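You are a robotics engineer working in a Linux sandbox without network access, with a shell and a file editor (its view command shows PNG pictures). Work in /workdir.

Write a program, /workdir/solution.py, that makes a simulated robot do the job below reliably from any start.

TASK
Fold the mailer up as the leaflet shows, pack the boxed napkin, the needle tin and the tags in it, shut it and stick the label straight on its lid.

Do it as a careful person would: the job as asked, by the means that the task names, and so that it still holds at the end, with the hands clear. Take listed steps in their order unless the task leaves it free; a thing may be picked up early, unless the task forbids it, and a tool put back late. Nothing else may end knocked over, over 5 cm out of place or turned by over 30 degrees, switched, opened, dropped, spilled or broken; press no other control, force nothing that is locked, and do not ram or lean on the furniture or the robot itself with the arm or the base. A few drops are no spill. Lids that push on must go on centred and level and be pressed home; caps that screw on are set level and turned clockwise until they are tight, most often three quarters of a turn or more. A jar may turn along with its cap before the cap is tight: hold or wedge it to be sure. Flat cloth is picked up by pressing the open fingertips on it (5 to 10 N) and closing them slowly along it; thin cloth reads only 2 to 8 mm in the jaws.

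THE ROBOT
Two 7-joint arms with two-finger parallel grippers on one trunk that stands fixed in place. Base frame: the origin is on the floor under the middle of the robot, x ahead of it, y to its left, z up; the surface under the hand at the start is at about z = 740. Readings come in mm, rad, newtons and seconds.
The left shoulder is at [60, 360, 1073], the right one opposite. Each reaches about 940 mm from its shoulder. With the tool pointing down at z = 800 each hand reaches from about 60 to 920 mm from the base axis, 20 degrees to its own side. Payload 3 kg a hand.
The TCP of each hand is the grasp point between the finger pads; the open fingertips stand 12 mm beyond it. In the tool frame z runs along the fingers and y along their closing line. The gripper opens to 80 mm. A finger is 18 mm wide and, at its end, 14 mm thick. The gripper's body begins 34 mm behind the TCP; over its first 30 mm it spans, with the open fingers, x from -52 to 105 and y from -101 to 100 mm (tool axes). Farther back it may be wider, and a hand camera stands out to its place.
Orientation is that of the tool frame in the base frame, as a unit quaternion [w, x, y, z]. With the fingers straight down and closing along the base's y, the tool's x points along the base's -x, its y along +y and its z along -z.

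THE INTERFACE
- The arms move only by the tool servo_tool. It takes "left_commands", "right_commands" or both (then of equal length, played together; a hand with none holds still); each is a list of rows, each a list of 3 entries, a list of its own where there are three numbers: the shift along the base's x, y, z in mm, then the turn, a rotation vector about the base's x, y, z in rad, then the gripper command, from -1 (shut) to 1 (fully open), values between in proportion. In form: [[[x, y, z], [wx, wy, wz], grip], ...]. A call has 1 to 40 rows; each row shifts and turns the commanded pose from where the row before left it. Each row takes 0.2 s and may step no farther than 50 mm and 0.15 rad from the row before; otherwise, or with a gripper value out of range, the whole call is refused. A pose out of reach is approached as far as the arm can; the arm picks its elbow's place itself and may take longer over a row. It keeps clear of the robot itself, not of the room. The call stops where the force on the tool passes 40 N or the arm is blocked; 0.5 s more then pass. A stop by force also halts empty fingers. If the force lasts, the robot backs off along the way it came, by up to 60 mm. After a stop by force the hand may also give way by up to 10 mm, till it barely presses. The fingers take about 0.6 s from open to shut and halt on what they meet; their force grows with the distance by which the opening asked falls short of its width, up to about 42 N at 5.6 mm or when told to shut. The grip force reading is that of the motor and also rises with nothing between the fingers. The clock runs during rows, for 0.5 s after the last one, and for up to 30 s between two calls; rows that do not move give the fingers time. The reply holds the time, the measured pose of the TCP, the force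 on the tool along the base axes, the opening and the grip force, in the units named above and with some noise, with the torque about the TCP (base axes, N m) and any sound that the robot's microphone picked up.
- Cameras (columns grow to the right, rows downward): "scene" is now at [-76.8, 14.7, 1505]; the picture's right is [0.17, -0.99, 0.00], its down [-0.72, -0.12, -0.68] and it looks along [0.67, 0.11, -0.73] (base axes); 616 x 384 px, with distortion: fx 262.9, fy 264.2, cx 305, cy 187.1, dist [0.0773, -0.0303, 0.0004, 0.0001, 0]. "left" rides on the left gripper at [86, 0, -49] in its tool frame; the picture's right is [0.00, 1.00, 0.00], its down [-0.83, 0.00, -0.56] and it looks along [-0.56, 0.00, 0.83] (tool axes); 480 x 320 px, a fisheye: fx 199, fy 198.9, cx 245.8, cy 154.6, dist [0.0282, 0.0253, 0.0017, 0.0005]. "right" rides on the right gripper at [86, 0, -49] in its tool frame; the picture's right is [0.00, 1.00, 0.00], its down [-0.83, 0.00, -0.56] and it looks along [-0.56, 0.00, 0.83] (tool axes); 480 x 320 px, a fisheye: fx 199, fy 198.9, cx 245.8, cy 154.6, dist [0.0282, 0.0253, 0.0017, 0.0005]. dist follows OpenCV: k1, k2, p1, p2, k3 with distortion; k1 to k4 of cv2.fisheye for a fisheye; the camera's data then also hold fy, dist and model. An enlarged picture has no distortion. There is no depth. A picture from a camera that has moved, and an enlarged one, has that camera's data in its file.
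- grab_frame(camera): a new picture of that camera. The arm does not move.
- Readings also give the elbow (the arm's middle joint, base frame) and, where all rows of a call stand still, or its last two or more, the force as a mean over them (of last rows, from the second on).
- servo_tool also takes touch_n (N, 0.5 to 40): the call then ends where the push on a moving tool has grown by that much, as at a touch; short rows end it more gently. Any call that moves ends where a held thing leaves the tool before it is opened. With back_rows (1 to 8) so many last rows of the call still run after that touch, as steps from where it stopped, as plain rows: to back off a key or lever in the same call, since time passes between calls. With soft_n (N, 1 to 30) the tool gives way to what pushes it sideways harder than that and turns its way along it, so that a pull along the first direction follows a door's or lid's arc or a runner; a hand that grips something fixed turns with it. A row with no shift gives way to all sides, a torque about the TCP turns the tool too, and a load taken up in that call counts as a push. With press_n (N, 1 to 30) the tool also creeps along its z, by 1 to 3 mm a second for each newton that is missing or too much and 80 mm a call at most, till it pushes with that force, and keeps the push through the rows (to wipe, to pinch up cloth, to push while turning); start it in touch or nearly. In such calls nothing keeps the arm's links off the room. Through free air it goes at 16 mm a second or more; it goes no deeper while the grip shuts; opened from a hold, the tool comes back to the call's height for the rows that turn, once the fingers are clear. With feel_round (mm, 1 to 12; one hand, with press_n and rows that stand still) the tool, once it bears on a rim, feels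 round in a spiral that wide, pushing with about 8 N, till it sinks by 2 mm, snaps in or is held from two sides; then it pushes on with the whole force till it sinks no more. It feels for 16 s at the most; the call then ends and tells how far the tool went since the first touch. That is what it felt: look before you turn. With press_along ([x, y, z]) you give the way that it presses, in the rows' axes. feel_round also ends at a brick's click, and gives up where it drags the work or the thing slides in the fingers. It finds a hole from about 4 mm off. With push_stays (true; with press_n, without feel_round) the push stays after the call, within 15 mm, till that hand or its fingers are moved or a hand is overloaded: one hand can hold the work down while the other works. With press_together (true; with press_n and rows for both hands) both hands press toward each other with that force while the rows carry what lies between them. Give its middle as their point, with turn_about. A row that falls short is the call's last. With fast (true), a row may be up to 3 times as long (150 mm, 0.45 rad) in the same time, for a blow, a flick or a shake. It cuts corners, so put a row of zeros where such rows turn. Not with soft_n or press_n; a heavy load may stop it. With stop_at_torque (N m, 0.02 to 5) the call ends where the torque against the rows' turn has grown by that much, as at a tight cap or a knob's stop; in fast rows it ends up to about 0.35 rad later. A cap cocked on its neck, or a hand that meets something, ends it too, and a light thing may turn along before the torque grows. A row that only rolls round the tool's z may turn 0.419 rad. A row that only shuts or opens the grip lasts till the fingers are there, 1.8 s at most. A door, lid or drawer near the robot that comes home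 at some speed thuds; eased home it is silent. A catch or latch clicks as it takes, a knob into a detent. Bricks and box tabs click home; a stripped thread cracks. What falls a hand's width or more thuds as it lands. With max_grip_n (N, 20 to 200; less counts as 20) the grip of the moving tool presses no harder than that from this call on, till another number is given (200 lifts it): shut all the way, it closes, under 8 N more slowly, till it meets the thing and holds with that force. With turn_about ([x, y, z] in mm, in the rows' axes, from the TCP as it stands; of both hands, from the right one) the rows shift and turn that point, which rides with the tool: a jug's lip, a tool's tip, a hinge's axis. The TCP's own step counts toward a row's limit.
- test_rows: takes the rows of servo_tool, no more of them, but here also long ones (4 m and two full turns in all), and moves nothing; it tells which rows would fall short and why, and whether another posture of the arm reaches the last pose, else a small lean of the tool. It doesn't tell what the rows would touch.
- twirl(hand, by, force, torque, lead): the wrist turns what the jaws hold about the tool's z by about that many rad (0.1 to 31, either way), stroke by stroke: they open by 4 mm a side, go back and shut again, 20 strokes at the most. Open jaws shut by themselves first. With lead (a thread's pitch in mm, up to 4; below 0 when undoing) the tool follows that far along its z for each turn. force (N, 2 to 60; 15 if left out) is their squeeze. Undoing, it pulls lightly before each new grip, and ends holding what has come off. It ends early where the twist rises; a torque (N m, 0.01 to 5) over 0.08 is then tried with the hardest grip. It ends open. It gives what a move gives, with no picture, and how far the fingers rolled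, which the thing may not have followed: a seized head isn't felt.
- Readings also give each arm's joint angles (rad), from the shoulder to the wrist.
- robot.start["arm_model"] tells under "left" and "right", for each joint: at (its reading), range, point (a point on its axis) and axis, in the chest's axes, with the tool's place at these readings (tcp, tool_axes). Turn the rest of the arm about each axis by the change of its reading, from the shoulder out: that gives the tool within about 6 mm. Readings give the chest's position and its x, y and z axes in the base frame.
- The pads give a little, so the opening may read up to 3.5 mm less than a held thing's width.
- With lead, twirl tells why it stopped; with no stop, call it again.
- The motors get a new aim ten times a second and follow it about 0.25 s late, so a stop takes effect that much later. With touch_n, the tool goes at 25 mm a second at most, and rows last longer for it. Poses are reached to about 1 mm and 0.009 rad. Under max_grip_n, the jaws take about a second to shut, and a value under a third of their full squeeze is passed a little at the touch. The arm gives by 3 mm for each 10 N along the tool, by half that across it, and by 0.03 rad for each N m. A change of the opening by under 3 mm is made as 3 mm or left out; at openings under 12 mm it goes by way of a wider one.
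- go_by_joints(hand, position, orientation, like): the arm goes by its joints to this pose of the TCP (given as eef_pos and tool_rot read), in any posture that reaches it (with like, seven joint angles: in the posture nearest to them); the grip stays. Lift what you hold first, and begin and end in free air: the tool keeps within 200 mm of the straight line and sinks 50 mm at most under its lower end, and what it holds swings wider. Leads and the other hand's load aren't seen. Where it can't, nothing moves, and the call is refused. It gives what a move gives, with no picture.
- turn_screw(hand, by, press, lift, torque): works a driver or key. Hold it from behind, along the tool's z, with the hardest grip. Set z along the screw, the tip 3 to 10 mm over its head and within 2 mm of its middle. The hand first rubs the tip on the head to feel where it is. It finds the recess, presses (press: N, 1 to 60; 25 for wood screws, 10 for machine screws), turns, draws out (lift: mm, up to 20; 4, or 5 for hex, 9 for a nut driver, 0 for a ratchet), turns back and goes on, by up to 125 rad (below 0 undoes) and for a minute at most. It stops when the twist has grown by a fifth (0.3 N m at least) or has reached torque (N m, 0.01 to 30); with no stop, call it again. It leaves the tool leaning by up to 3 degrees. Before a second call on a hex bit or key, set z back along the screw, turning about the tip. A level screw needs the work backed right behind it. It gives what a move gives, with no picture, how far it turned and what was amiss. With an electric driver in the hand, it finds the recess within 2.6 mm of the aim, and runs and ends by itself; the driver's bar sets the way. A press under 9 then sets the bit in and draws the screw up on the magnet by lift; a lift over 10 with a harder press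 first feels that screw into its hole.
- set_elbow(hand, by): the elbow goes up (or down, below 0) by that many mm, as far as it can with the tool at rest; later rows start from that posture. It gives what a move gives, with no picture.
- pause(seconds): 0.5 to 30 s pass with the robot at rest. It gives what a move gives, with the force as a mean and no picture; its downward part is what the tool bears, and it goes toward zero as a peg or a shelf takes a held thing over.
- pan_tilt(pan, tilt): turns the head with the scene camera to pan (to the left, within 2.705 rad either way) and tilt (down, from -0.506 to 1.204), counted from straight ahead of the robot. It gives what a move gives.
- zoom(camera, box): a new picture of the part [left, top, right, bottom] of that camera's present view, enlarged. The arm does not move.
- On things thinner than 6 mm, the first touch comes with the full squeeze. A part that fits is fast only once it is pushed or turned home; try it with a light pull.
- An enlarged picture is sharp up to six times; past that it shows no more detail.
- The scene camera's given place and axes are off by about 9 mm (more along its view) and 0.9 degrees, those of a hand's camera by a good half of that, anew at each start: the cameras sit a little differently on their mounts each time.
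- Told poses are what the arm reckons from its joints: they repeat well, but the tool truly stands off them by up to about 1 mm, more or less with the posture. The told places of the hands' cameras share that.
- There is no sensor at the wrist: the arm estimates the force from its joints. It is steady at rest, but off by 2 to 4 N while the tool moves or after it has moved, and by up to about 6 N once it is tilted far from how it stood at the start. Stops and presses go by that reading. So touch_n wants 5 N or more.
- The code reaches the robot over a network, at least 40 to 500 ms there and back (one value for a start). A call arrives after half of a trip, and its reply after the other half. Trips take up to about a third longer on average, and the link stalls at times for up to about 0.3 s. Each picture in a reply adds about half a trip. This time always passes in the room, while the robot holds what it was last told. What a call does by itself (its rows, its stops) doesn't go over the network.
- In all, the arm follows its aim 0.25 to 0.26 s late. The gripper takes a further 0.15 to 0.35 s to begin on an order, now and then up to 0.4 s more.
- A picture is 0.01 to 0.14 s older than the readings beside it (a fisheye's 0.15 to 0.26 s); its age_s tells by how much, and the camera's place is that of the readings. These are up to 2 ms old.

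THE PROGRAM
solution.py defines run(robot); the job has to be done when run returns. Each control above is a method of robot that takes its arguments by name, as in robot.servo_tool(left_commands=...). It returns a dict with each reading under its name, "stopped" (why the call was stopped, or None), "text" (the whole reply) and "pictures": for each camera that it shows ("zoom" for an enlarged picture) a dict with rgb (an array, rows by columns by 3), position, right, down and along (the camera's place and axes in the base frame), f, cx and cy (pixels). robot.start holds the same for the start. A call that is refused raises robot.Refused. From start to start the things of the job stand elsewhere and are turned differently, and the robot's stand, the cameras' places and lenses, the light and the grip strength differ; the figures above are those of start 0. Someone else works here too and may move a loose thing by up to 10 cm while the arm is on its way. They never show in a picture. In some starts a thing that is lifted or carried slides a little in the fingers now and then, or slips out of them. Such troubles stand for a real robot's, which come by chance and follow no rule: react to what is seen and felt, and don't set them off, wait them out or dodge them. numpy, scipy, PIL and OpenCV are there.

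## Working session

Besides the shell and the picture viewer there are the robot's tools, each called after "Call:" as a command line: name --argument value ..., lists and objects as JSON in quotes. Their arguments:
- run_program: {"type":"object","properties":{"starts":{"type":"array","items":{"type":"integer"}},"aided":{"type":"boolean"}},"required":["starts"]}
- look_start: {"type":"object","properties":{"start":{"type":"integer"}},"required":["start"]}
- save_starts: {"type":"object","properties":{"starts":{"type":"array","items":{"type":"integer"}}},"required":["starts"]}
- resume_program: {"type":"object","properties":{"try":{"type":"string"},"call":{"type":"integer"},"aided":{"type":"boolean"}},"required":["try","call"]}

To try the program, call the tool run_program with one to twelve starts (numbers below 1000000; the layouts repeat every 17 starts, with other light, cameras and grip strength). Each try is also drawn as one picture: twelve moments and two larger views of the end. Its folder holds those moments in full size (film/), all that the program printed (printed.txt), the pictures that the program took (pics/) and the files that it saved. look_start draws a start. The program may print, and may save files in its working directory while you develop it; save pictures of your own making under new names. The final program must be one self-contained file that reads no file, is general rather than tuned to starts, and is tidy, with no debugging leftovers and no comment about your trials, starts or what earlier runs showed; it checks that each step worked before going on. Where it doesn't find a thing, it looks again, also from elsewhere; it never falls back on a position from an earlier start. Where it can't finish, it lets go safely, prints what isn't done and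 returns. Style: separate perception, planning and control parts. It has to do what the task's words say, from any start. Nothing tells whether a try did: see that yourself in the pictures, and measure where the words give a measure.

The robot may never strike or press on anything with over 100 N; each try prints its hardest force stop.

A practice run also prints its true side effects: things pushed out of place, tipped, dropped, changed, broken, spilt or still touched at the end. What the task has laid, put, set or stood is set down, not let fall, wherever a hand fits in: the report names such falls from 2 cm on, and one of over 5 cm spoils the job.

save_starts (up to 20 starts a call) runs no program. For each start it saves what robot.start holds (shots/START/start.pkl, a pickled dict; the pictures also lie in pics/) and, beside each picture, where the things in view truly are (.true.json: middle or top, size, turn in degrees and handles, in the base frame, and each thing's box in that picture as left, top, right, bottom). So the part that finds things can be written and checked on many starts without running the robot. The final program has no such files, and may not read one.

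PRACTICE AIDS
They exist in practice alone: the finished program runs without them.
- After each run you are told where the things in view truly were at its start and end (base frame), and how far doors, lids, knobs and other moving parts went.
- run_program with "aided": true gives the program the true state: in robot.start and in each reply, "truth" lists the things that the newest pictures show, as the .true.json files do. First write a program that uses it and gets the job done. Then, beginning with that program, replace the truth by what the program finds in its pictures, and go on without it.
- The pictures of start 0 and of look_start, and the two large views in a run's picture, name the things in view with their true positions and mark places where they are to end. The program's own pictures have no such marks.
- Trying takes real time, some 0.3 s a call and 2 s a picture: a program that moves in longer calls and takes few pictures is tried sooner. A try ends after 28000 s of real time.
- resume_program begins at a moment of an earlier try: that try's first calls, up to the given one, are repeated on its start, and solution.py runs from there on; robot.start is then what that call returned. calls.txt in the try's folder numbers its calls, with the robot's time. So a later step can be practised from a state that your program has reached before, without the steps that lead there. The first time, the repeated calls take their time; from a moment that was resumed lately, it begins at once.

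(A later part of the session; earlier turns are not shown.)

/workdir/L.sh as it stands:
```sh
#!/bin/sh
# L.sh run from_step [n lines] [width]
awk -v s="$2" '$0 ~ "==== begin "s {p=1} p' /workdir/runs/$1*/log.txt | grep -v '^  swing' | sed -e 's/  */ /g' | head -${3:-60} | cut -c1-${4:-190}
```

```bash
cd /workdir && for s in 39 40 41 42 43 44 46 47 48 49 50; do echo "-- $s"; grep -E "_ears:19(89|90) |_ears:1985 " runs/109_start$s/log.txt | sed -e 's/  */ /g' -e 's/ [lr]w[0-9]*//g; s/ T[0-9]*//; s/ L-[0-9]*//; s/_ears:19//; s/ w[0-9]* |//' | awk '$3=="r" && $1!="85"' | sed -e 's/ l[fb]e-*[0-9]*//g' | cut -c1-130; done
```

```text
-- 39
 89 t554 r at(56,19,40) lag(0,-1,0) F(0,-1,-1) F94 B87.4 li79 rbe89
 90 t559 r at(24,46,38) lag(0,-1,0) F(1,-2,0) F94 B61 lo-2 li79 rbe160
 89 t590 r at(72,-20,40) lag(1,-1,1) F(1,-1,1) F91.9 li79 ro-2 ri85 rfe87 rbe94
 90 t595 r at(40,-47,38) lag(0,-1,0) F(0,1,-1) F71 B66 lo-3 li79 rfe164 rbe94
-- 40
 89 t641 r at(56,19,40) lag(1,0,0) F(1,0,0) F92.6 B86.4 li78 rbe86
 90 t646 r at(25,46,38) lag(1,0,0) F(0,-1,1) F92.6 B57 lo-2 li78 rbe153
 89 t678 r at(71,-19,40) lag(0,0,1) F(1,-1,-1) F91.3 li78 ro-2 ri90 rfe86 rbe91
 90 t683 r at(39,-46,39) lag(0,0,0) F(1,2,-1) F68 B64 li78 rfe158 rbe91
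-- 41
 89 t670 r at(55,19,39) lag(0,-1,0) F(-1,1,1) F89.4 B89.3 li79 rfe-18 rbe88
 90 t675 r at(24,45,38) lag(0,-1,0) F(1,0,0) F89.4 B59 li78 rbe147
 89 t707 r at(70,-20,40) lag(0,-1,1) F(0,0,-1) F92.6 li79 ro-2 ri86 rfe86 rbe87
 90 t713 r at(44,-46,38) lag(5,0,0) F(10,-1,2) F92.9 li96 ro-2 ri86 rfe96 rbe87
-- 42
 89 t617 r at(55,19,40) lag(0,0,0) F(1,-1,0) F92.2 B91.2 li79 rbe90
 90 t623 r at(24,46,38) lag(0,0,0) F(0,-1,1) F92.2 B61 lo-2 li79 rbe154
 89 t654 r at(70,-20,40) lag(0,-1,0) F(1,0,-2) F92.6 li79 ro-2 ri86 rfe89 rbe90
 90 t660 r at(48,-44,39) lag(8,2,1) F(16,-2,5) F92.9 lo2 li91 ro-2 ri86 rfe96 rbe90
 89 t728 r at(72,-20,41) lag(1,0,1) F(3,1,1) F90.6 li79 ri86 rfe98 rbe90
 90 t734 r at(39,-47,38) lag(0,0,0) F(0,0,0) F70 B75 li79 rfe161 rbe90
-- 43
 89 t676 r at(56,19,40) lag(1,-1,0) F(4,0,0) F90.8 B89.5 li79 rfe-23 rbe89
 90 t682 r at(25,46,38) lag(0,-1,0) F(0,-2,1) F90.8 B60 li79 rbe152
 89 t715 r at(71,-20,40) lag(0,-1,0) F(3,-1,0) F92.6 li79 ro-2 ri86 rfe88 rbe90
 90 t721 r at(48,-44,40) lag(9,2,2) F(16,1,4) F92.9 lo2 li88 ro-2 ri86 rfe96 rbe90
 89 t794 r at(70,-20,41) lag(0,-1,1) F(1,0,-3) F77 li78 ri86 rfe90 rbe90
 90 t800 r at(39,-47,39) lag(0,-1,1) F(1,3,0) F63 B72 li78 rfe157 rbe90
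-- 44
 89 t627 r at(56,20,40) lag(0,0,0) F(2,-1,0) F94 B88.2 li79 rbe89
 90 t632 r at(25,46,38) lag(1,0,0) F(0,-2,0) F94 B59 lo-2 li79 rbe154
 89 t665 r at(71,-19,40) lag(1,0,1) F(2,0,-1) F90.5 li78 ri85 rfe87 rbe91
 90 t670 r at(40,-46,39) lag(1,0,1) F(1,2,-1) F70 B65 lo-3 li79 rfe168 rbe91
-- 46
 89 t569 r at(55,20,40) lag(0,1,1) F(2,2,0) B87.0 li79 rbe88
 90 t574 r at(25,47,38) lag(1,0,0) F(1,1,0) F62 B63 lo-4 li79 rbe157
 89 t605 r at(70,-18,40) lag(0,1,1) F(2,1,0) F81 li78 ri86 rfe89 rbe92
 90 t610 r at(38,-45,38) lag(-1,1,0) F(0,1,1) F49 B69 lo-2 li78 rfe149 rbe92
-- 47
 89 t599 r at(55,19,40) lag(-1,-1,0) F(4,0,1) F92.0 B88.4 li78 rbe90
 90 t604 r at(24,45,38) lag(0,-1,0) F(0,-1,1) F92.0 B66 lo-4 li79 rbe161
 89 t635 r at(71,-20,40) lag(0,-1,1) F(2,0,-1) F91.9 li79 ro-2 ri86 rfe88 rbe94
 90 t641 r at(50,-44,40) lag(11,2,2) F(23,2,7) F92.8 lo2 li86 ro-2 ri86 rfe96 rbe94
 89 t708 r at(72,-19,40) lag(1,1,1) F(1,0,0) F86 li78 ri86 rfe95 rbe94
 90 t714 r at(40,-46,39) lag(1,0,1) F(1,2,1) F69 B80 li78 rfe161 rbe94
-- 48
 89 t606 r at(56,20,39) lag(0,0,0) F(1,0,-1) F91.4 B87.8 li79 rbe86
 90 t612 r at(25,46,38) lag(0,0,0) F(1,-1,-1) F91.4 B60 lo-2 li79 rbe151
 89 t643 r at(70,-19,41) lag(-1,0,1) F(2,0,0) F90.8 li79 rt5 ri89 rfe86 rbe89
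 90 t649 r at(38,-46,38) lag(-1,0,0) F(1,1,-1) F65 B65 li78 rfe155 rbe89
-- 49
 89 t643 r at(57,19,40) lag(1,0,0) F(3,1,2) F93 B86.5 li78 rfe-31 rbe84
 90 t649 r at(25,46,38) lag(1,0,0) F(2,-1,1) F93 B60 lo-2 li78 rbe152
 89 t681 r at(70,-19,40) lag(0,0,0) F(2,1,1) F89.8 li78 rt6 ri84 rfe85 rbe89
 90 t686 r at(39,-45,39) lag(0,1,1) F(1,3,1) F69 B65 lo-3 li78 rfe161 rbe89
-- 50
 89 t565 r at(55,19,40) lag(0,-1,0) F(2,-1,0) F92.6 B88.2 li78 rbe90
 90 t570 r at(25,46,38) lag(0,-1,0) F(0,-2,0) F92.6 B58 li78 rbe154
 89 t601 r at(72,-19,41) lag(1,0,1) F(2,-1,-1) F92.3 li78 ro-2 ri86 rfe87 rbe91
 90 t606 r at(49,-44,39) lag(9,3,1) F(17,1,4) F92.8 lo2 li89 ro-2 ri86 rfe96 rbe91
 89 t673 r at(70,-19,40) lag(0,0,1) F(2,0,1) F84 li78 ri86 rfe90 rbe90
 90 t678 r at(39,-46,39) lag(0,1,1) F(0,1,0) F70 B75 lo-3 li78 rfe160 rbe90
```

```bash
cd /workdir && for s in 39 41 43 44; do echo "-- $s"; ./L.sh 109_start$s right_ears 200 250 | awk '/==== begin left_ears/{exit} /_ears:|TROUBLE/{print}' | sed -e 's/  */ /g' -e 's/ [lr]w[0-9]*//g; s/ T[0-9]*//; s/ L-[0-9]*//; s/_ears:19//; s/ w[0-9]* |//' | sed -e 's/ l[fb]e-*[0-9]*//g' -e 's/ [lr][oit]-*[0-9]*\b//g' | tail -n +10 | cut -c1-100; done
```

```text
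-- 39
 85 t578 r at(35,-31,110) lag(0,-1,0) F(1,0,-2) F79 B65 rfe-33 rbe94
 86 t580 r at(117,-64,142) lag(0,-1,0) F(-1,-1,-2) rfe-33 rbe94
 87 t582 r at(118,-64,33) lag(1,-1,1) F(0,0,0) rfe-33 rbe94
 88 t585 r at(118,-46,33) lag(1,-1,1) F(-1,-2,1) rbe94
 89 t590 r at(72,-20,40) lag(1,-1,1) F(1,-1,1) F91.9 rfe87 rbe94
 90 t595 r at(40,-47,38) lag(0,-1,0) F(0,1,-1) F71 B66 rfe164 rbe94
 92 t604 r at(71,-20,40) lag(1,-1,0) F(0,0,-1) F76 rfe97 rbe94
 93 t605 r at(72,-21,151) lag(1,-1,0) F(-1,0,-2) F76 rfe96 rbe94
 96 t607 l at(-160,0,36) lag(0,0,0) F(-1,0,0) F76 rfe96 rbe94
-- 41
 85 t695 r at(34,-31,110) lag(-1,-1,0) F(-1,0,1) F72 B64 rfe-16 rbe87
 86 t698 r at(117,-64,143) lag(0,-1,1) F(0,1,0) rfe-16 rbe87
 87 t700 r at(117,-64,33) lag(0,-1,1) F(0,1,1) rfe-16 rbe87
 88 t703 r at(117,-47,33) lag(0,-2,1) F(-1,0,-2) rfe-7 rbe87
 89 t707 r at(70,-20,40) lag(0,-1,1) F(0,0,-1) F92.6 rfe86 rbe87
 90 t713 r at(44,-46,38) lag(5,0,0) F(10,-1,2) F92.9 rfe96 rbe87
 92 t722 r at(70,-20,40) lag(0,0,0) F(1,0,0) F89.8 rfe85 rbe87
 93 t724 r at(71,-20,150) lag(0,-1,0) F(1,2,-1) F88.7 rfe56 rbe86
 96 t726 l at(-159,1,36) lag(1,1,0) F(1,-1,-2) F88.7 rfe56 rbe86
-- 43
 85 t702 r at(36,-30,110) lag(1,0,0) F(-1,1,-1) F74 B64 rfe-21 rbe90
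 86 t705 r at(118,-64,143) lag(1,0,1) F(-1,1,-1) rfe-21 rbe90
 87 t707 r at(118,-63,32) lag(1,0,0) F(1,-1,0) rfe-21 rbe90
 88 t711 r at(118,-45,33) lag(1,0,1) F(0,-1,0) rfe-6 rbe90
 89 t715 r at(71,-20,40) lag(0,-1,0) F(3,-1,0) F92.6 rfe88 rbe90
ROUBLE ('a hand was held back',) ['perform:2425', 'right_ears:2000', '90', 'go:1487'] F92.9 B64 T67 
 90 t721 r at(48,-44,40) lag(9,2,2) F(16,1,4) F92.9 rfe96 rbe90
 79 t764 l at(-166,1,34) lag(0,0,3) F(3,-2,7) F76 B72
 81 t769 r at(118,-64,133) lag(1,0,1) F(0,-1,1) rfe60 rbe90
 85 t782 r at(35,-31,111) lag(0,-1,1) F(1,1,-2) F73 B72 rfe60 rbe90
 86 t785 r at(117,-64,143) lag(0,-1,1) F(0,1,1) rfe60 rbe90
 87 t787 r at(118,-59,45) lag(1,4,13) F(5,2,22) rfe54 rbe90
 88 t790 r at(117,-46,33) lag(0,-1,1) F(2,3,1) rfe58 rbe90
 89 t794 r at(70,-20,41) lag(0,-1,1) F(1,0,-3) F77 rfe90 rbe90
 90 t800 r at(39,-47,39) lag(0,-1,1) F(1,3,0) F63 B72 rfe157 rbe90
 92 t809 r at(70,-21,41) lag(-1,-2,1) F(0,1,0) F73 rfe93 rbe90
 93 t811 r at(70,-21,150) lag(0,-2,0) F(0,1,-1) F73 rfe93 rbe90
 96 t813 l at(-159,1,36) lag(0,1,0) F(0,0,3) F73 rfe93 rbe90
-- 44
 85 t652 r at(35,-30,110) lag(1,0,0) F(1,0,-2) F79 B65 rfe-32 rbe91
 86 t655 r at(118,-63,143) lag(1,0,0) F(-1,0,-2) rfe-32 rbe91
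 87 t657 r at(118,-63,33) lag(1,0,0) F(0,0,0) rfe-32 rbe91
 88 t660 r at(118,-45,33) lag(1,0,1) F(1,-2,0) rfe-4 rbe91
 89 t665 r at(71,-19,40) lag(1,0,1) F(2,0,-1) F90.5 rfe87 rbe91
 90 t670 r at(40,-46,39) lag(1,0,1) F(1,2,-1) F70 B65 rfe168 rbe91
 92 t679 r at(71,-20,40) lag(1,0,0) F(-1,0,0) F76 rfe100 rbe90
 93 t681 r at(72,-20,150) lag(1,-1,0) F(0,0,-2) F76 rfe100 rbe90
 96 t683 l at(-160,0,36) lag(0,0,0) F(-1,1,1) F76 rfe100 rbe90
```

```bash
cd /workdir && ./L.sh 109_start46 front_and_back 200 250 | awk '/==== begin right_ears/{exit} {print}' | grep -v SEE | sed -e 's/ [lr]i[0-9]*//g' | tail -42 | cut -c1-170
```

```text
 bear_down:1770 t406 l at(0,30,7) lag(2,2,6) F(1,0,14) w50 | lw102
 bear_down:1773 t407 l at(0,30,6) lag(2,3,8) F(3,0,19) w50 | lw102
 touch_table:1752 t408 r at(0,-134,3) lag(0,0,0) F(2,1,0) w44 | lw102
 touch_table:1753 t409 r at(0,-134,0) lag(0,0,2) F(2,-1,4) w44 | lw102
 touch_table:1759 t411 r at(0,-134,2) lag(0,-1,1) F(3,2,-1) w44 | lw102
 _feel_edge:1858 t412 r at(0,-129,1) lag(0,-1,1) F(2,1,-1) w44 | lw102
 _feel_edge:1860 t414 r at(0,-125,1) lag(0,-2,1) F(2,-3,0) w44 | lw102
 _feel_edge:1860 t415 r at(0,-125,1) lag(0,-4,1) F(1,-7,2) w44 | lw102
 _lift:1872 t416 r at(0,-124,1) lag(0,-5,1) F(2,-10,3) w44 | lw102
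 _lift:1873 t418 r at(0,-117,29) lag(0,-5,-2) F(2,-12,4) w44 | F26 lw102
 _lift:1874 t419 r at(0,-133,8) lag(0,-1,0) F(1,2,2) w44 | F6 lw102
 _lift:1876 t421 r at(0,-129,1) lag(0,0,1) F(2,1,0) w44 | F6 lw102
 _lift:1872 t424 r at(0,-123,0) lag(0,-4,0) F(2,-6,3) w44 | F6 lw102
 _lift:1873 t427 r at(0,-101,49) lag(0,-2,-1) F(2,-1,-3) w44 | F47 B3 lw102
 ! _lift:1874 ['stopped in row 2 (left hand): the force on the tool passed itsmit at 40 N (the readings are from after the stop); the commanded pose is now the mea']
 STOP _lift:1874 stopped in row 2 (left hand): the force on the tool passed itsmit a
 _lift:1874 t434 r at(0,-132,8) lag(0,0,0) F(1,0,0) w44 | F19 rw103
 _lift:1877 t437 r at(0,-72,43) lag(0,-2,-1) F(1,-2,-2) w44 | F72 B2 rw103
 LIKE _lift:1878 front [75] true 73 {'0': -23989, '75': 0}
 ! _fold_over:1886 ['stopped in row 6 (left hand): the force on the tool passed itsmit at 40 N (the readings are from after the stop); the commanded pose is now the mea']
 STOP _fold_over:1886 stopped in row 6 (left hand): the force on the tool passed itsmit a
 _fold_over:1886 t446 r at(0,-12,30) lag(0,0,4) F(1,1,5) w44 | F121 lt6
 _pin_front:1937 t448 r at(0,-14,21) lag(0,1,4) F(2,2,6) w44 | F126 lt6
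 _take_wing:1926 t450 l at(-3,28,124) lag(0,0,0) F(1,-2,-1) w50 | F68 lt6 rt4
 _take_wing:1928 t453 l at(-72,167,74) lag(0,0,0) F(1,-1,-2) w50 | F67 T67 lw102
 _take_wing:1931 t457 l at(-72,167,22) lag(0,0,1) F(1,0,-2) w50 | F67 T67 lw102 rw103
 _take_wing:1932 t460 l at(-73,167,12) lag(1,0,0) F(0,-1,0) w50 | F67 T67 lw102
 pinch:1776 t462 l at(-73,167,12) lag(1,0,0) F(0,-1,0) w3 | F67 T67 lw90
 front_and_back:1953 t479 l at(-76,153,42) lag(1,-1,1) F(2,-5,-1) w3 | F57 L-6 T67 lw88
 front_and_back:1954 t484 r at(0,-78,44) lag(0,0,1) F(2,3,0) w44 | F49 B15 L-10 T67 lw83
 front_and_back:1955 t488 r at(-24,-62,8) lag(1,-1,1) F(4,0,1) w44 | F73 B11 L-20 T67 lt6 lw85
 front_and_back:1956 t500 l at(-75,40,52) lag(2,5,7) F(-2,15,16) w3 | F64 B148 L-140 T66 lo2 lt6 lbe-24 lw90
 front_and_back:1960 t501 l at(-75,37,52) lag(2,8,7) F(-3,21,15) w3 | F64 B150 L-140 T66 lo2 lt6 lbe-29 lw90
 front_and_back:1962 t515 l at(-75,35,52) lag(2,0,7) F(-1,4,16) w3 | F62 B153 L-140 T66 lo2 lt6 lbe-48 lw90
 front_and_back:1963 t518 l at(-76,88,83) lag(1,0,0) F(0,0,-2) w3 | F67 B100 L-101 T66 lbe-25 lw88
 let_go:1781 t520 l at(-76,88,83) lag(1,0,0) F(1,0,-1) w40 | F62 B86.9 L-90 T66 lbe-24 lw87
 let_go:1782 t522 l at(-75,82,128) lag(2,0,1) F(0,0,-1) w40 | F62 B86.7 L-90 T66 lt6 lbe-24 lw87
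 front_and_back:1965 t522 r at(-25,-79,9) lag(0,0,2) F(2,2,-2) w44 | F62 B83 L-89 T66 lt6 lbe-24 lw87
 confirm:1729 t525 l at(-76,82,177) lag(1,0,1) F(0,-1,-2) w40 r at(-25,-80,181) lag(0,0,2) F(2,1,0) w44 | F62 B81 L-86 T66 lbe-23 lw87 rw103
 LIKE confirm:1732 front [88] true 62 {'88': 0, '0': -10038}
 LIKE confirm:1732 backd [85, -88] true 81 -86 {'85/-88': 0, '42/-46': -7434, '25/-28': -8371, '20/0': -8983, '12/22': -4942, '0/0': -10105}
== front_and_back t527.5 r1109 m186 (512,242,-35) F62 B81 L-86 T66 lbe-23 lw87 rw103 
```

```bash
cd /workdir && ./L.sh 109_start46 left_side 200 250 | awk '/==== begin right_side/{exit} {print}' | sed -e 's/ r[iw][0-9]*//g; s/ lw[0-9]*//; s/ T[0-9]*//; s/ r[fb]e[0-9]*//g' | grep -v -E "hover|approach" | head -64 | cut -c1-170
```

```text
==== begin left_side
 SEE see:1663 1 (501,230,-105) sup 176 mis 0.10 err[-2.9 2.7] yaw-0.3 li103/86/87/66 F57/54 B64/67 L-84/-86 lfe87/90 lbe90/89
 SEE see:1663 1 (500,230,-105) sup 122 mis 0.17 err[-3.3 2.9] yaw-0.3 li96/86/87 F57/54 B65/67 L-84/-86 lfe85/90 lbe89/89/92
 take_hold:1820 t734 l at(-160,0,36) lag(0,0,0) F(0,0,-1) w50 | F54 B67 L-86 lt5 li86 lfe90 lbe89
 pinch:1776 t736 l at(-160,0,36) lag(0,0,0) F(0,0,-1) w3 | F54 B67 L-86 lt4 li85 lfe90 lbe89
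 slide:1814 t738 l at(-143,-7,36) lag(0,0,0) F(-1,1,-2) w3 | F54 B68 L-86 lt5 li85 lfe90 lbe89
 let_go:1781 t740 l at(-159,0,36) lag(0,0,0) F(0,2,-2) w50 | F54 B68 L-86 lt5 li85 lfe90 lbe89
 let_go:1782 t741 l at(-159,0,81) lag(0,0,0) F(1,1,-2) w50 | F54 B68 L-86 lt5 li85 lfe90 lbe89
 SEE see:1663 2 (530,209,-90) sup 304 mis 0.05 err[-0.2 2.2] yaw0.2 li91/85/86/87 F56/54 lfe96/90 lbe93/89/87/92
 SEE see:1663 2 (530,208,-90) sup 222 mis 0.12 err[-1. 1.9] yaw0.0 li92/85/86 F56/54 lfe94/90 lbe92/89/87/92
 _side:2086 t755 r at(48,-59,45) lag(0,0,0) F(1,3,0) w50 | F40 lt5 li85 lfe90 lbe89
 _side:2087 t757 r at(47,-49,51) lag(-1,2,5) F(0,5,8) w8 | F66 lt5 li85 lfe90 lbe89
 pinch:1776 t759 r at(47,-49,51) lag(-1,2,5) F(0,4,8) w8 | F66 lt5 li85 lfe90 lbe89
 _side:2089 t760 r at(47,-49,51) lag(-1,2,8) F(1,2,14) w8 | F66 lt5 li85 lfe90 lbe89
 _draw_back_wall:2009 t763 l at(-73,136,69) lag(0,0,0) F(-1,1,-1) w50 | F66 B71 L-85 lbe89
 pinch:1776 t765 l at(-76,137,69) lag(-3,0,1) F(-5,2,1) w3 | F67 B81 L-100 lbe89
 _draw_back_wall:2012 t769 l at(-78,117,71) lag(-5,3,1) F(-9,6,2) w3 | F71 B92.7 L-112 lbe89
 _side:2093 t770 l at(-76,119,70) lag(-3,1,0) F(-8,3,-1) w3 | F70 B92.7 L-111 lbe89
 let_go:1781 t773 l at(-78,119,71) lag(-5,1,1) F(1,0,0) w40 | F70 B85 L-90 lbe89
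 let_go:1782 t774 l at(-73,110,115) lag(0,0,0) F(1,0,-1) w40 | F70 B84 L-90 lbe89
 _side:2095 t776 l at(-73,111,141) lag(0,0,-1) F(1,0,-3) w40 | F70 L-90 lbe89 rt4
 _raise_wall:2017 t779 l at(-161,22,38) lag(-1,0,0) F(1,-1,-1) w50 | F70 lt5 li85 lfe90 lbe89
 pinch:1776 t781 l at(-165,22,37) lag(-4,0,0) F(-10,0,-2) w3 | F70 lt7 li86 lfe90 lbe89
 _raise_wall:2019 t784 l at(-153,22,76) lag(-4,0,1) F(-4,-3,1) w3 | F70 lo34 lt5 li53 lfe90 lbe89
 _raise_wall:2020 t788 l at(-109,21,105) lag(-1,0,-1) F(-3,-3,-3) w3 | F69 lo91 lt3 li-32 lfe92 lbe99
 _raise_wall:2023 t799 l at(-132,23,98) lag(-1,1,2) F(-3,-2,3) w3 | F69 lo59 lt7 li24 lfe90 lbe89
 _raise_wall:2024 t803 l at(-130,22,145) lag(0,0,0) F(1,0,-2) w40 | F69 lo51 lt6 li8 lfe90 rt4
 _roll_in:2034 t805 l at(-210,6,98) lag(0,0,0) F(1,0,0) w62 | F69 lo28 lt9 li46 lfe90 rt4
 _roll_in:2035 t811 l at(-77,6,78) lag(0,0,0) F(1,0,0) w62 | F68 B84 lo81 lt12 li83 lfe90 lbe89
 ! _roll_in:2036 ['stopped in row 8 (left hand): the force on the tool passed its limit at 47 N (the readings are from after the stop); the commanded pose is now the mea'
 STOP _roll_in:2036 stopped in row 8 (left hand): the force on the tool passed its limit a
 ! _roll_in:2036 ['stopped in row 8 (left hand): the force on the tool passed its limit at 44 N (the readings are from after the stop); the commanded pose is now the mea'
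 STOP _roll_in:2036 stopped in row 8 (left hand): the force on the tool passed its limit a
 _roll_in:2036 t829 l at(-74,8,38) lag(-6,2,9) F(-14,1,14) w47 | F71 B81 lo93 lt14 li116 lfe97 lbe107
 _roll_in:2038 t831 l at(-88,9,36) lag(-5,3,7) F(-9,4,10) w18 | F71 B81 lo90 lt36 li126 lfe90 lbe90
 _lock:2073 t833 r at(50,-50,52) lag(2,3,9) F(7,6,20) w7 | F71 B81 lo90 lt42 li122 lfe90 lbe91
 _press_tab:2044 t835 l at(-92,8,35) lag(-6,2,6) F(-13,2,9) w11 | F71 B81 lo90 lt52 li124 lfe90 lbe90
 _press_tab:2045 t836 l at(-92,8,35) lag(-6,2,6) F(-13,2,8) w10 | F70 B81 lo90 lt55 li123 lfe90 lbe90
 _press_tab:2048 t838 l at(-92,8,35) lag(-6,2,6) F(-12,3,8) w11 | F70 B81 lo90 lt54 li122 lfe90 lbe90
 _press_tab:2051 t840 l at(-92,9,35) lag(-5,2,11) F(-12,2,17) w11 | F70 B81 lo90 lt55 li122 lfe90 lbe90
 _press_tab:2051 t841 l at(-92,8,31) lag(-5,2,10) F(-11,1,18) w11 | F70 B81 lo90 lt56 li122 lfe90 lbe90
 _press_tab:2051 t842 l at(-92,9,28) lag(-6,2,10) F(-14,1,19) w11 | F70 B81 lo90 lt57 li122 lfe90 lbe90
 _press_tab:2051 t843 l at(-92,9,25) lag(-5,2,10) F(-14,1,19) w12 | F69 B81 lo90 lt56 li122 lfe90 lbe90
 _press_tab:2051 t844 l at(-92,9,25) lag(-5,3,13) F(-13,-1,27) w11 | F69 B81 lo90 lt56 li122 lfe90 lbe90
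 _press_tab:2051 t846 l at(-92,9,25) lag(-5,3,15) F(-13,-3,31) w11 | F69 B81 lo90 lt56 li122 lfe90 lbe90
 _press_tab:2053 t851 l at(-92,8,25) lag(-6,1,1) F(-13,4,-1) w11 | F68 B81 lo90 lt57 li121 lfe90 lbe90
 let_go:1781 t853 r at(47,-55,41) lag(-1,-2,-2) F(-2,3,-1) w40 | F68 B81 lo90 lt58 li121 lfe90 lbe90
 let_go:1782 t855 r at(72,-55,78) lag(-1,-2,-2) F(0,3,-1) w40 | F68 B81 lo90 lt58 li121 lfe90 lbe90
 _change_hold:2059 t858 r at(134,58,157) lag(-1,-2,-3) F(1,2,0) w50 | F68 B81 lo90 lt59 li120 lfe90 lbe90
 _change_hold:2061 t860 l at(-86,6,25) lag(-1,0,1) F(0,0,-1) w15 | F68 B81 lo90 lt54 li118 lfe90 lbe90
 _draw_back_wall:2009 t862 r at(72,118,80) lag(-2,-1,-3) F(0,3,1) w50 | F68 B81 L-88 lo90 lt54 li119 lfe90 lbe90
 pinch:1776 t864 r at(72,119,80) lag(-1,-1,-3) F(2,2,2) w3 | F68 B81 L-88 lo90 lt53 li119 lfe90 lbe90
 _draw_back_wall:2012 t867 r at(72,108,81) lag(-1,-2,-3) F(2,2,1) w3 | F68 B90.1 L-97 lo90 lt52 li120 lfe90 lbe90
 _press_tab:2044 t869 l at(-88,5,30) lag(-2,-1,1) F(-5,0,-1) w9 | F68 B90.1 L-97 lo90 lt58 li121 lfe90 lbe90
 _press_tab:2045 t870 l at(-88,5,30) lag(-2,-1,1) F(-3,1,-2) w9 | F68 B90.1 L-97 lo90 lt59 li121 lfe90 lbe90
 _press_tab:2048 t872 l at(-88,6,30) lag(-2,0,1) F(-3,-1,-2) w10 | F68 B90.1 L-97 lo90 lt59 li120 lfe90 lbe90
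 _press_tab:2051 t874 l at(-88,6,26) lag(-2,0,2) F(-2,2,-2) w10 | F68 B90.1 L-97 lo90 lt60 li120 lfe90 lbe90
 _press_tab:2051 t875 l at(-88,6,25) lag(-2,0,4) F(-4,0,6) w10 | F68 B90.1 L-97 lo90 lt60 li119 lfe90 lbe90
 _press_tab:2051 t877 l at(-88,6,25) lag(-1,0,7) F(-4,-2,13) w10 | F68 B90.1 L-97 lo90 lt60 li120 lfe90 lbe90
 _press_tab:2051 t878 l at(-88,7,25) lag(-1,1,10) F(-2,-2,17) w10 | F68 B90.1 L-97 lo90 lt60 li120 lfe90 lbe90
 _press_tab:2051 t879 l at(-88,7,25) lag(-1,1,13) F(-3,-5,25) w10 | F68 B90.1 L-97 lo90 lt60 li119 lfe90 lbe90
 _press_tab:2051 t880 l at(-88,7,25) lag(-1,1,14) F(-3,-7,30) w10 | F67 B90.1 L-97 lo90 lt61 li119 lfe90 lbe90
 _press_tab:2051 t881 l at(-88,7,25) lag(-1,1,16) F(-6,-8,35) w10 | F67 B90.1 L-97 lo90 lt61 li119 lfe90 lbe90
 _press_tab:2053 t887 l at(-88,6,25) lag(-2,0,1) F(-3,1,-1) w10 | F67 B90.3 L-97 lo90 lt61 li119 lfe90 lbe90
```

```bash
cd /workdir && for s in 39 40 41 42 43 44 46 47 48 49 50; do echo "-- $s"; ./L.sh 109_start$s front_and_back 200 250 | awk '/==== begin right_ears/{exit} {print}' | grep -E -A3 "_pin_front|approach:1606" | grep -E "SEE|_pin_front|_take_wing:1926" | tail -4 | sed -e 's/ [lr][iwt][0-9/]*//g; s/ T[0-9/]*//' | cut -c1-110; done; grep -c STOP runs/109*/log.txt; grep -h STOP runs/109*/log.txt | awk '{print $2,$7}' | sort | uniq -c | sort -rn
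```

```text
-- 39
 SEE see:1663 2 (483,193,-35) sup 138 mis 0.01 err[-1. -2.9] yaw0.3
 _pin_front:1937 t437 r at(0,-14,26) lag(0,1,8) F(-4,-4,13) w44 | F150 lfe-38 rfe-38
 _take_wing:1926 t439 l at(-3,27,123) lag(0,0,-1) F(-2,-2,0) w50 | F152 lfe-42 rfe-42
 SEE see:1663 1 (483,192,-35) sup 146 mis 0.03 err[-1.4 -0.2] yaw-0.3 F156/152
-- 40
 SEE see:1663 2 (517,220,-32) sup 116 mis 0.03 err[-1.7 -1. ] yaw0.2
 _pin_front:1937 t517 r at(0,-14,27) lag(0,1,10) F(2,-2,13) w44 | F148 lfe-30 rfe-30
 _take_wing:1926 t519 l at(-3,26,124) lag(0,-1,0) F(-1,-2,-1) w50 | F150 lfe-32 rfe-32
 SEE see:1663 1 (518,221,-32) sup 114 mis 0.02 err[-2. -0.2] yaw-0.3 F152/150
-- 41
 SEE see:1663 2 (568,222,-33) sup 111 mis 0.03 err[-0.5 0.2] yaw-0.5
 _pin_front:1937 t540 r at(-1,-13,27) lag(-1,2,10) F(3,0,15) w44 | F147 lfe-28 rfe-28
 _take_wing:1926 t542 l at(-4,26,124) lag(-1,-1,0) F(3,-3,-2) w50 | F148 lfe-28 rfe-28
 SEE see:1663 1 (568,223,-32) sup 112 mis 0.00 err[-0.1 1.4] yaw0.1 F152/148
-- 42
 SEE see:1663 2 (567,221,-33) sup 127 mis 0.03 err[ 1.2 -1.9] yaw-0.3
 _pin_front:1937 t497 r at(0,-14,27) lag(0,1,10) F(0,-3,13) w44 | F148 lfe-30 rfe-30
 _take_wing:1926 t499 l at(-4,27,124) lag(-1,0,0) F(1,2,0) w50 | F150 lfe-32 rfe-32
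 SEE see:1663 1 (568,223,-32) sup 130 mis 0.01 err[-0.3 -0.9] yaw-0.8 F156/150
-- 43
 SEE see:1663 2 (610,224,-29) sup 129 mis 0.08 err[ 0.3 -1.5] yaw-0.0
 _pin_front:1937 t546 r at(0,-13,27) lag(0,1,10) F(2,-6,16) w44 | F148 lfe-31 rfe-31
 _take_wing:1926 t548 l at(-3,27,123) lag(0,1,0) F(2,0,-1) w50 | F150 lfe-33 rfe-33
 SEE see:1663 1 (612,224,-28) sup 117 mis 0.01 err[-1.3 -0.4] yaw-0.7 F154/150
-- 44
 SEE see:1663 2 (481,196,-35) sup 150 mis 0.01 err[1.5 0.4] yaw-0.4
 _pin_front:1937 t500 r at(0,-13,26) lag(0,2,9) F(1,-5,15) w44 | F148 lfe-32 rfe-32
 _take_wing:1926 t502 l at(-3,27,123) lag(-1,0,-1) F(1,3,2) w50 | F150 lfe-34 rfe-34
 SEE see:1663 1 (481,196,-34) sup 145 mis 0.00 err[0.1 1.5] yaw-0.8 F157/150
-- 46
 SEE see:1663 2 (483,195,-35) sup 145 mis 0.03 err[1. 0.3] yaw-0.2
 _pin_front:1937 t448 r at(0,-14,21) lag(0,1,4) F(2,2,6) w44 | F126
 _take_wing:1926 t450 l at(-3,28,124) lag(0,0,0) F(1,-2,-1) w50 | F68
 SEE see:1663 1 (493,181,-30) sup 22 mis 0.86 err[-11.5 62.9] yaw-5.4 F154/67
-- 47
 SEE see:1663 2 (518,221,-32) sup 126 mis 0.07 err[-1. -1.5] yaw0.4
 _pin_front:1937 t478 r at(0,-14,27) lag(0,1,9) F(1,-4,16) w44 | F148 lfe-31 rfe-31
 _take_wing:1926 t480 l at(-3,26,123) lag(-1,-1,-1) F(2,1,2) w50 | F150 lfe-33 rfe-33
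 SEE see:1663 1 (518,222,-32) sup 136 mis 0.00 err[ 0.2 -0.4] yaw0.0 F154/150
-- 48
 SEE see:1663 2 (569,222,-32) sup 109 mis 0.02 err[-0.7 -1.2] yaw-0.7
 _pin_front:1937 t486 r at(0,-13,27) lag(0,1,10) F(1,-2,12) w44 | F148 lfe-29 rfe-29
 _take_wing:1926 t488 l at(-3,26,124) lag(0,-1,0) F(-1,1,-1) w50 | F149 lfe-30 rfe-30
 SEE see:1663 1 (570,222,-32) sup 119 mis 0.02 err[-1.8 1.2] yaw-0.3 F157/149
-- 49
 SEE see:1663 2 (483,193,-35) sup 151 mis 0.03 err[-0. 0.7] yaw-0.4
 _pin_front:1937 t514 r at(0,-13,27) lag(0,1,9) F(1,-3,15) w44 | F148 lfe-31 rfe-31
 _take_wing:1926 t516 l at(-3,27,124) lag(-1,-1,1) F(1,-1,0) w50 | F150 lfe-34 rfe-34
 SEE see:1663 1 (484,194,-34) sup 116 mis 0.02 err[-1.8 1.3] yaw-1.0 F155/150
-- 50
 SEE see:1663 2 (484,195,-35) sup 142 mis 0.03 err[-0.5 -1.7] yaw-0.1
 _pin_front:1937 t448 r at(0,-14,27) lag(0,1,10) F(-2,-3,15) w44 | F149 lfe-33 rfe-33
 _take_wing:1926 t450 l at(-2,28,124) lag(1,1,0) F(0,-1,0) w50 | F151 lfe-36 rfe-36
 SEE see:1663 1 (485,195,-35) sup 144 mis 0.03 err[-1.7 -0.5] yaw-0.5 F156/151
runs/109_start39/log.txt:3
runs/109_start40/log.txt:2
runs/109_start41/log.txt:6
runs/109_start42/log.txt:7
runs/109_start43/log.txt:3
runs/109_start44/log.txt:2
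runs/109_start45/log.txt:0
runs/109_start46/log.txt:4
runs/109_start47/log.txt:6
runs/109_start48/log.txt:2
runs/109_start49/log.txt:1
runs/109_start50/log.txt:3
      9 _roll_in:2038 (left
      6 _roll_in:2038 (right
      6 _roll_in:2036 (right
      4 _descend:2135 (right
      3 lid:2279 (left
      3 _lift:1874 (left
      2 lid:2280 (left
      2 _roll_in:2036 (left
      1 _take_label:2312 (right
      1 _take_label:2309 (right
      1 _set_in:2195 (right
      1 _fold_over:1886 (left
```

```bash
cd /workdir && for f in runs/109*/log.txt; do grep -H -B3 -A3 -E "STOP (_take_label|_set_in)" $f | sed -e 's/  */ /g' -e 's/runs.109_start//' -e 's/.log.txt//' | cut -c1-200; done; sed -n '2305,2313p' runs/109_start41/solution.py; grep -h -i "hardest" runs/109*/printed.txt | cut -c1-100
```

```text
43- _take_label:2307 t1588 r at(-6,-62,83) lag(0,0,0) F(-5,0,1) w36 | rw98 napkin(4,1,11)y-1.0 le tin(1,4,27)y1.0 tags(-1,0,43)y0.0
43- _take_label:2308 t1590 r at(-7,-27,82) lag(0,0,0) F(-4,-1,0) w36 | rw98 napkin(4,1,11)y-1.0 le tin(1,4,27)y1.0 tags(-1,0,43)y0.0
43- ! _take_label:2309 ['stopped in row 5 (right hand): the held thing left the tool; the commanded pose is now the measured one']
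43: STOP _take_label:2309 stopped in row 5 (right hand): the held thing left the tool; the comma
43- _take_label:2309 t1604 r at(-6,-27,90) lag(0,0,6) F(-6,4,10) w2 | rw98 napkin(4,1,11)y-1.0 le tin(1,4,27)y1.0 tags(-1,0,43)y0.0
43- _take_label:2312 t1606 r at(-7,-23,103) lag(-1,0,-1) F(-5,-1,0) w0 | rw98 napkin(4,1,11)y-1.0 le tin(1,4,27)y1.0 tags(-1,0,43)y0.0
43- _take_label:2313 t1609 r at(-7,-17,148) lag(-1,0,0) F(-5,-1,-2) w0 | rw98 napkin(4,1,11)y-1.0 le tin(1,4,27)y1.0 tags(-1,0,43)y0.0
48- _take_label:2308 t1299 r at(-6,-28,81) lag(0,0,0) F(2,1,-1) w36 | rw94 napkin(3,1,11)y0.0 le tin(2,4,27)y0.0 tags(0,0,43)y0.0
48- _take_label:2309 t1306 r at(-6,-27,87) lag(1,0,3) F(1,0,4) w6 | rw94 napkin(3,1,11)y0.0 le tin(2,4,27)y0.0 tags(0,0,43)y0.0
48- ! _take_label:2312 ['stopped in row 5 (right hand): the held thing left the tool; the commanded pose is now the measured one']
48: STOP _take_label:2312 stopped in row 5 (right hand): the held thing left the tool; the comma
48- _take_label:2312 t1311 r at(-6,-23,104) lag(0,0,0) F(2,1,-1) w0 | rw94 napkin(3,1,11)y0.0 le tin(2,4,27)y0.0 tags(0,0,43)y0.0
48- _take_label:2313 t1314 r at(-6,-18,149) lag(0,-1,1) F(2,1,-3) w0 | rw94 napkin(3,1,11)y0.0 le tin(2,4,27)y0.0 tags(0,0,43)y0.0
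48- _take_label:2314 t1315 r at(-6,-18,208) lag(0,-1,0) F(3,2,-3) w0 | napkin(3,1,11)y0.0 le tin(2,4,27)y0.0 tags(0,0,43)y0.0
50- _descend:2135 t1131 r at(0,0,12) lag(0,0,0) F(-1,-2,0) w53 | rw97 napkin(0,1,11)y0.0
50- _take:2176 t1133 r at(0,0,12) lag(0,0,0) F(-1,-2,0) w32 | rw97 napkin(0,1,11)y0.0
50- ! _set_in:2195 ['stopped in row 5 (right hand): the held thing left the tool; the commanded pose is now the measured one']
50: STOP _set_in:2195 stopped in row 5 (right hand): the held thing left the tool; the comma
50- _set_in:2195 t1139 r at(0,0,174) lag(-1,0,-1) F(-1,-2,1) w0 | rw97 napkin(0,1,11)y0.0
50- TROUBLE ('the needle tin is not in the fingers',) ['perform:2425', 'needle_tin:2237', '_stow:2225', '_set_in:2196', '_check_hold:2159'] F89.0 B88.8 L-86 T66 lo90 lt80 li99 lfe90 lbe90 lw95 ro90 rt
50- withdraw:1787 t1141 l at(-517,-326,280) lag(0,0,0) F(0,0,0) w0 r at(-1,0,174) lag(0,0,0) F(-2,-2,0) w0 | rw97 napkin(0,1,11)y0.0
        motion.rise(["right"], 220)
        self._swing(grip.taking())
        motion.go({"right": grip.taking()[:2]}, step=20)
        motion.go({"right": grip.taking()[2]}, step=5)
        motion.go({"right": [grip.at_feeder(0, 6, width) for width in (30, 24, 18, 12, 6, 0, 0, 0, 0)]})
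        bench.pick()
        self.grip = grip
        motion.go({"right": grip.at_feeder(4, 25)}, step=3)
        motion.go({"right": [grip.at_feeder(10, 50), grip.at_feeder(10, 70)]}, step=5)
```

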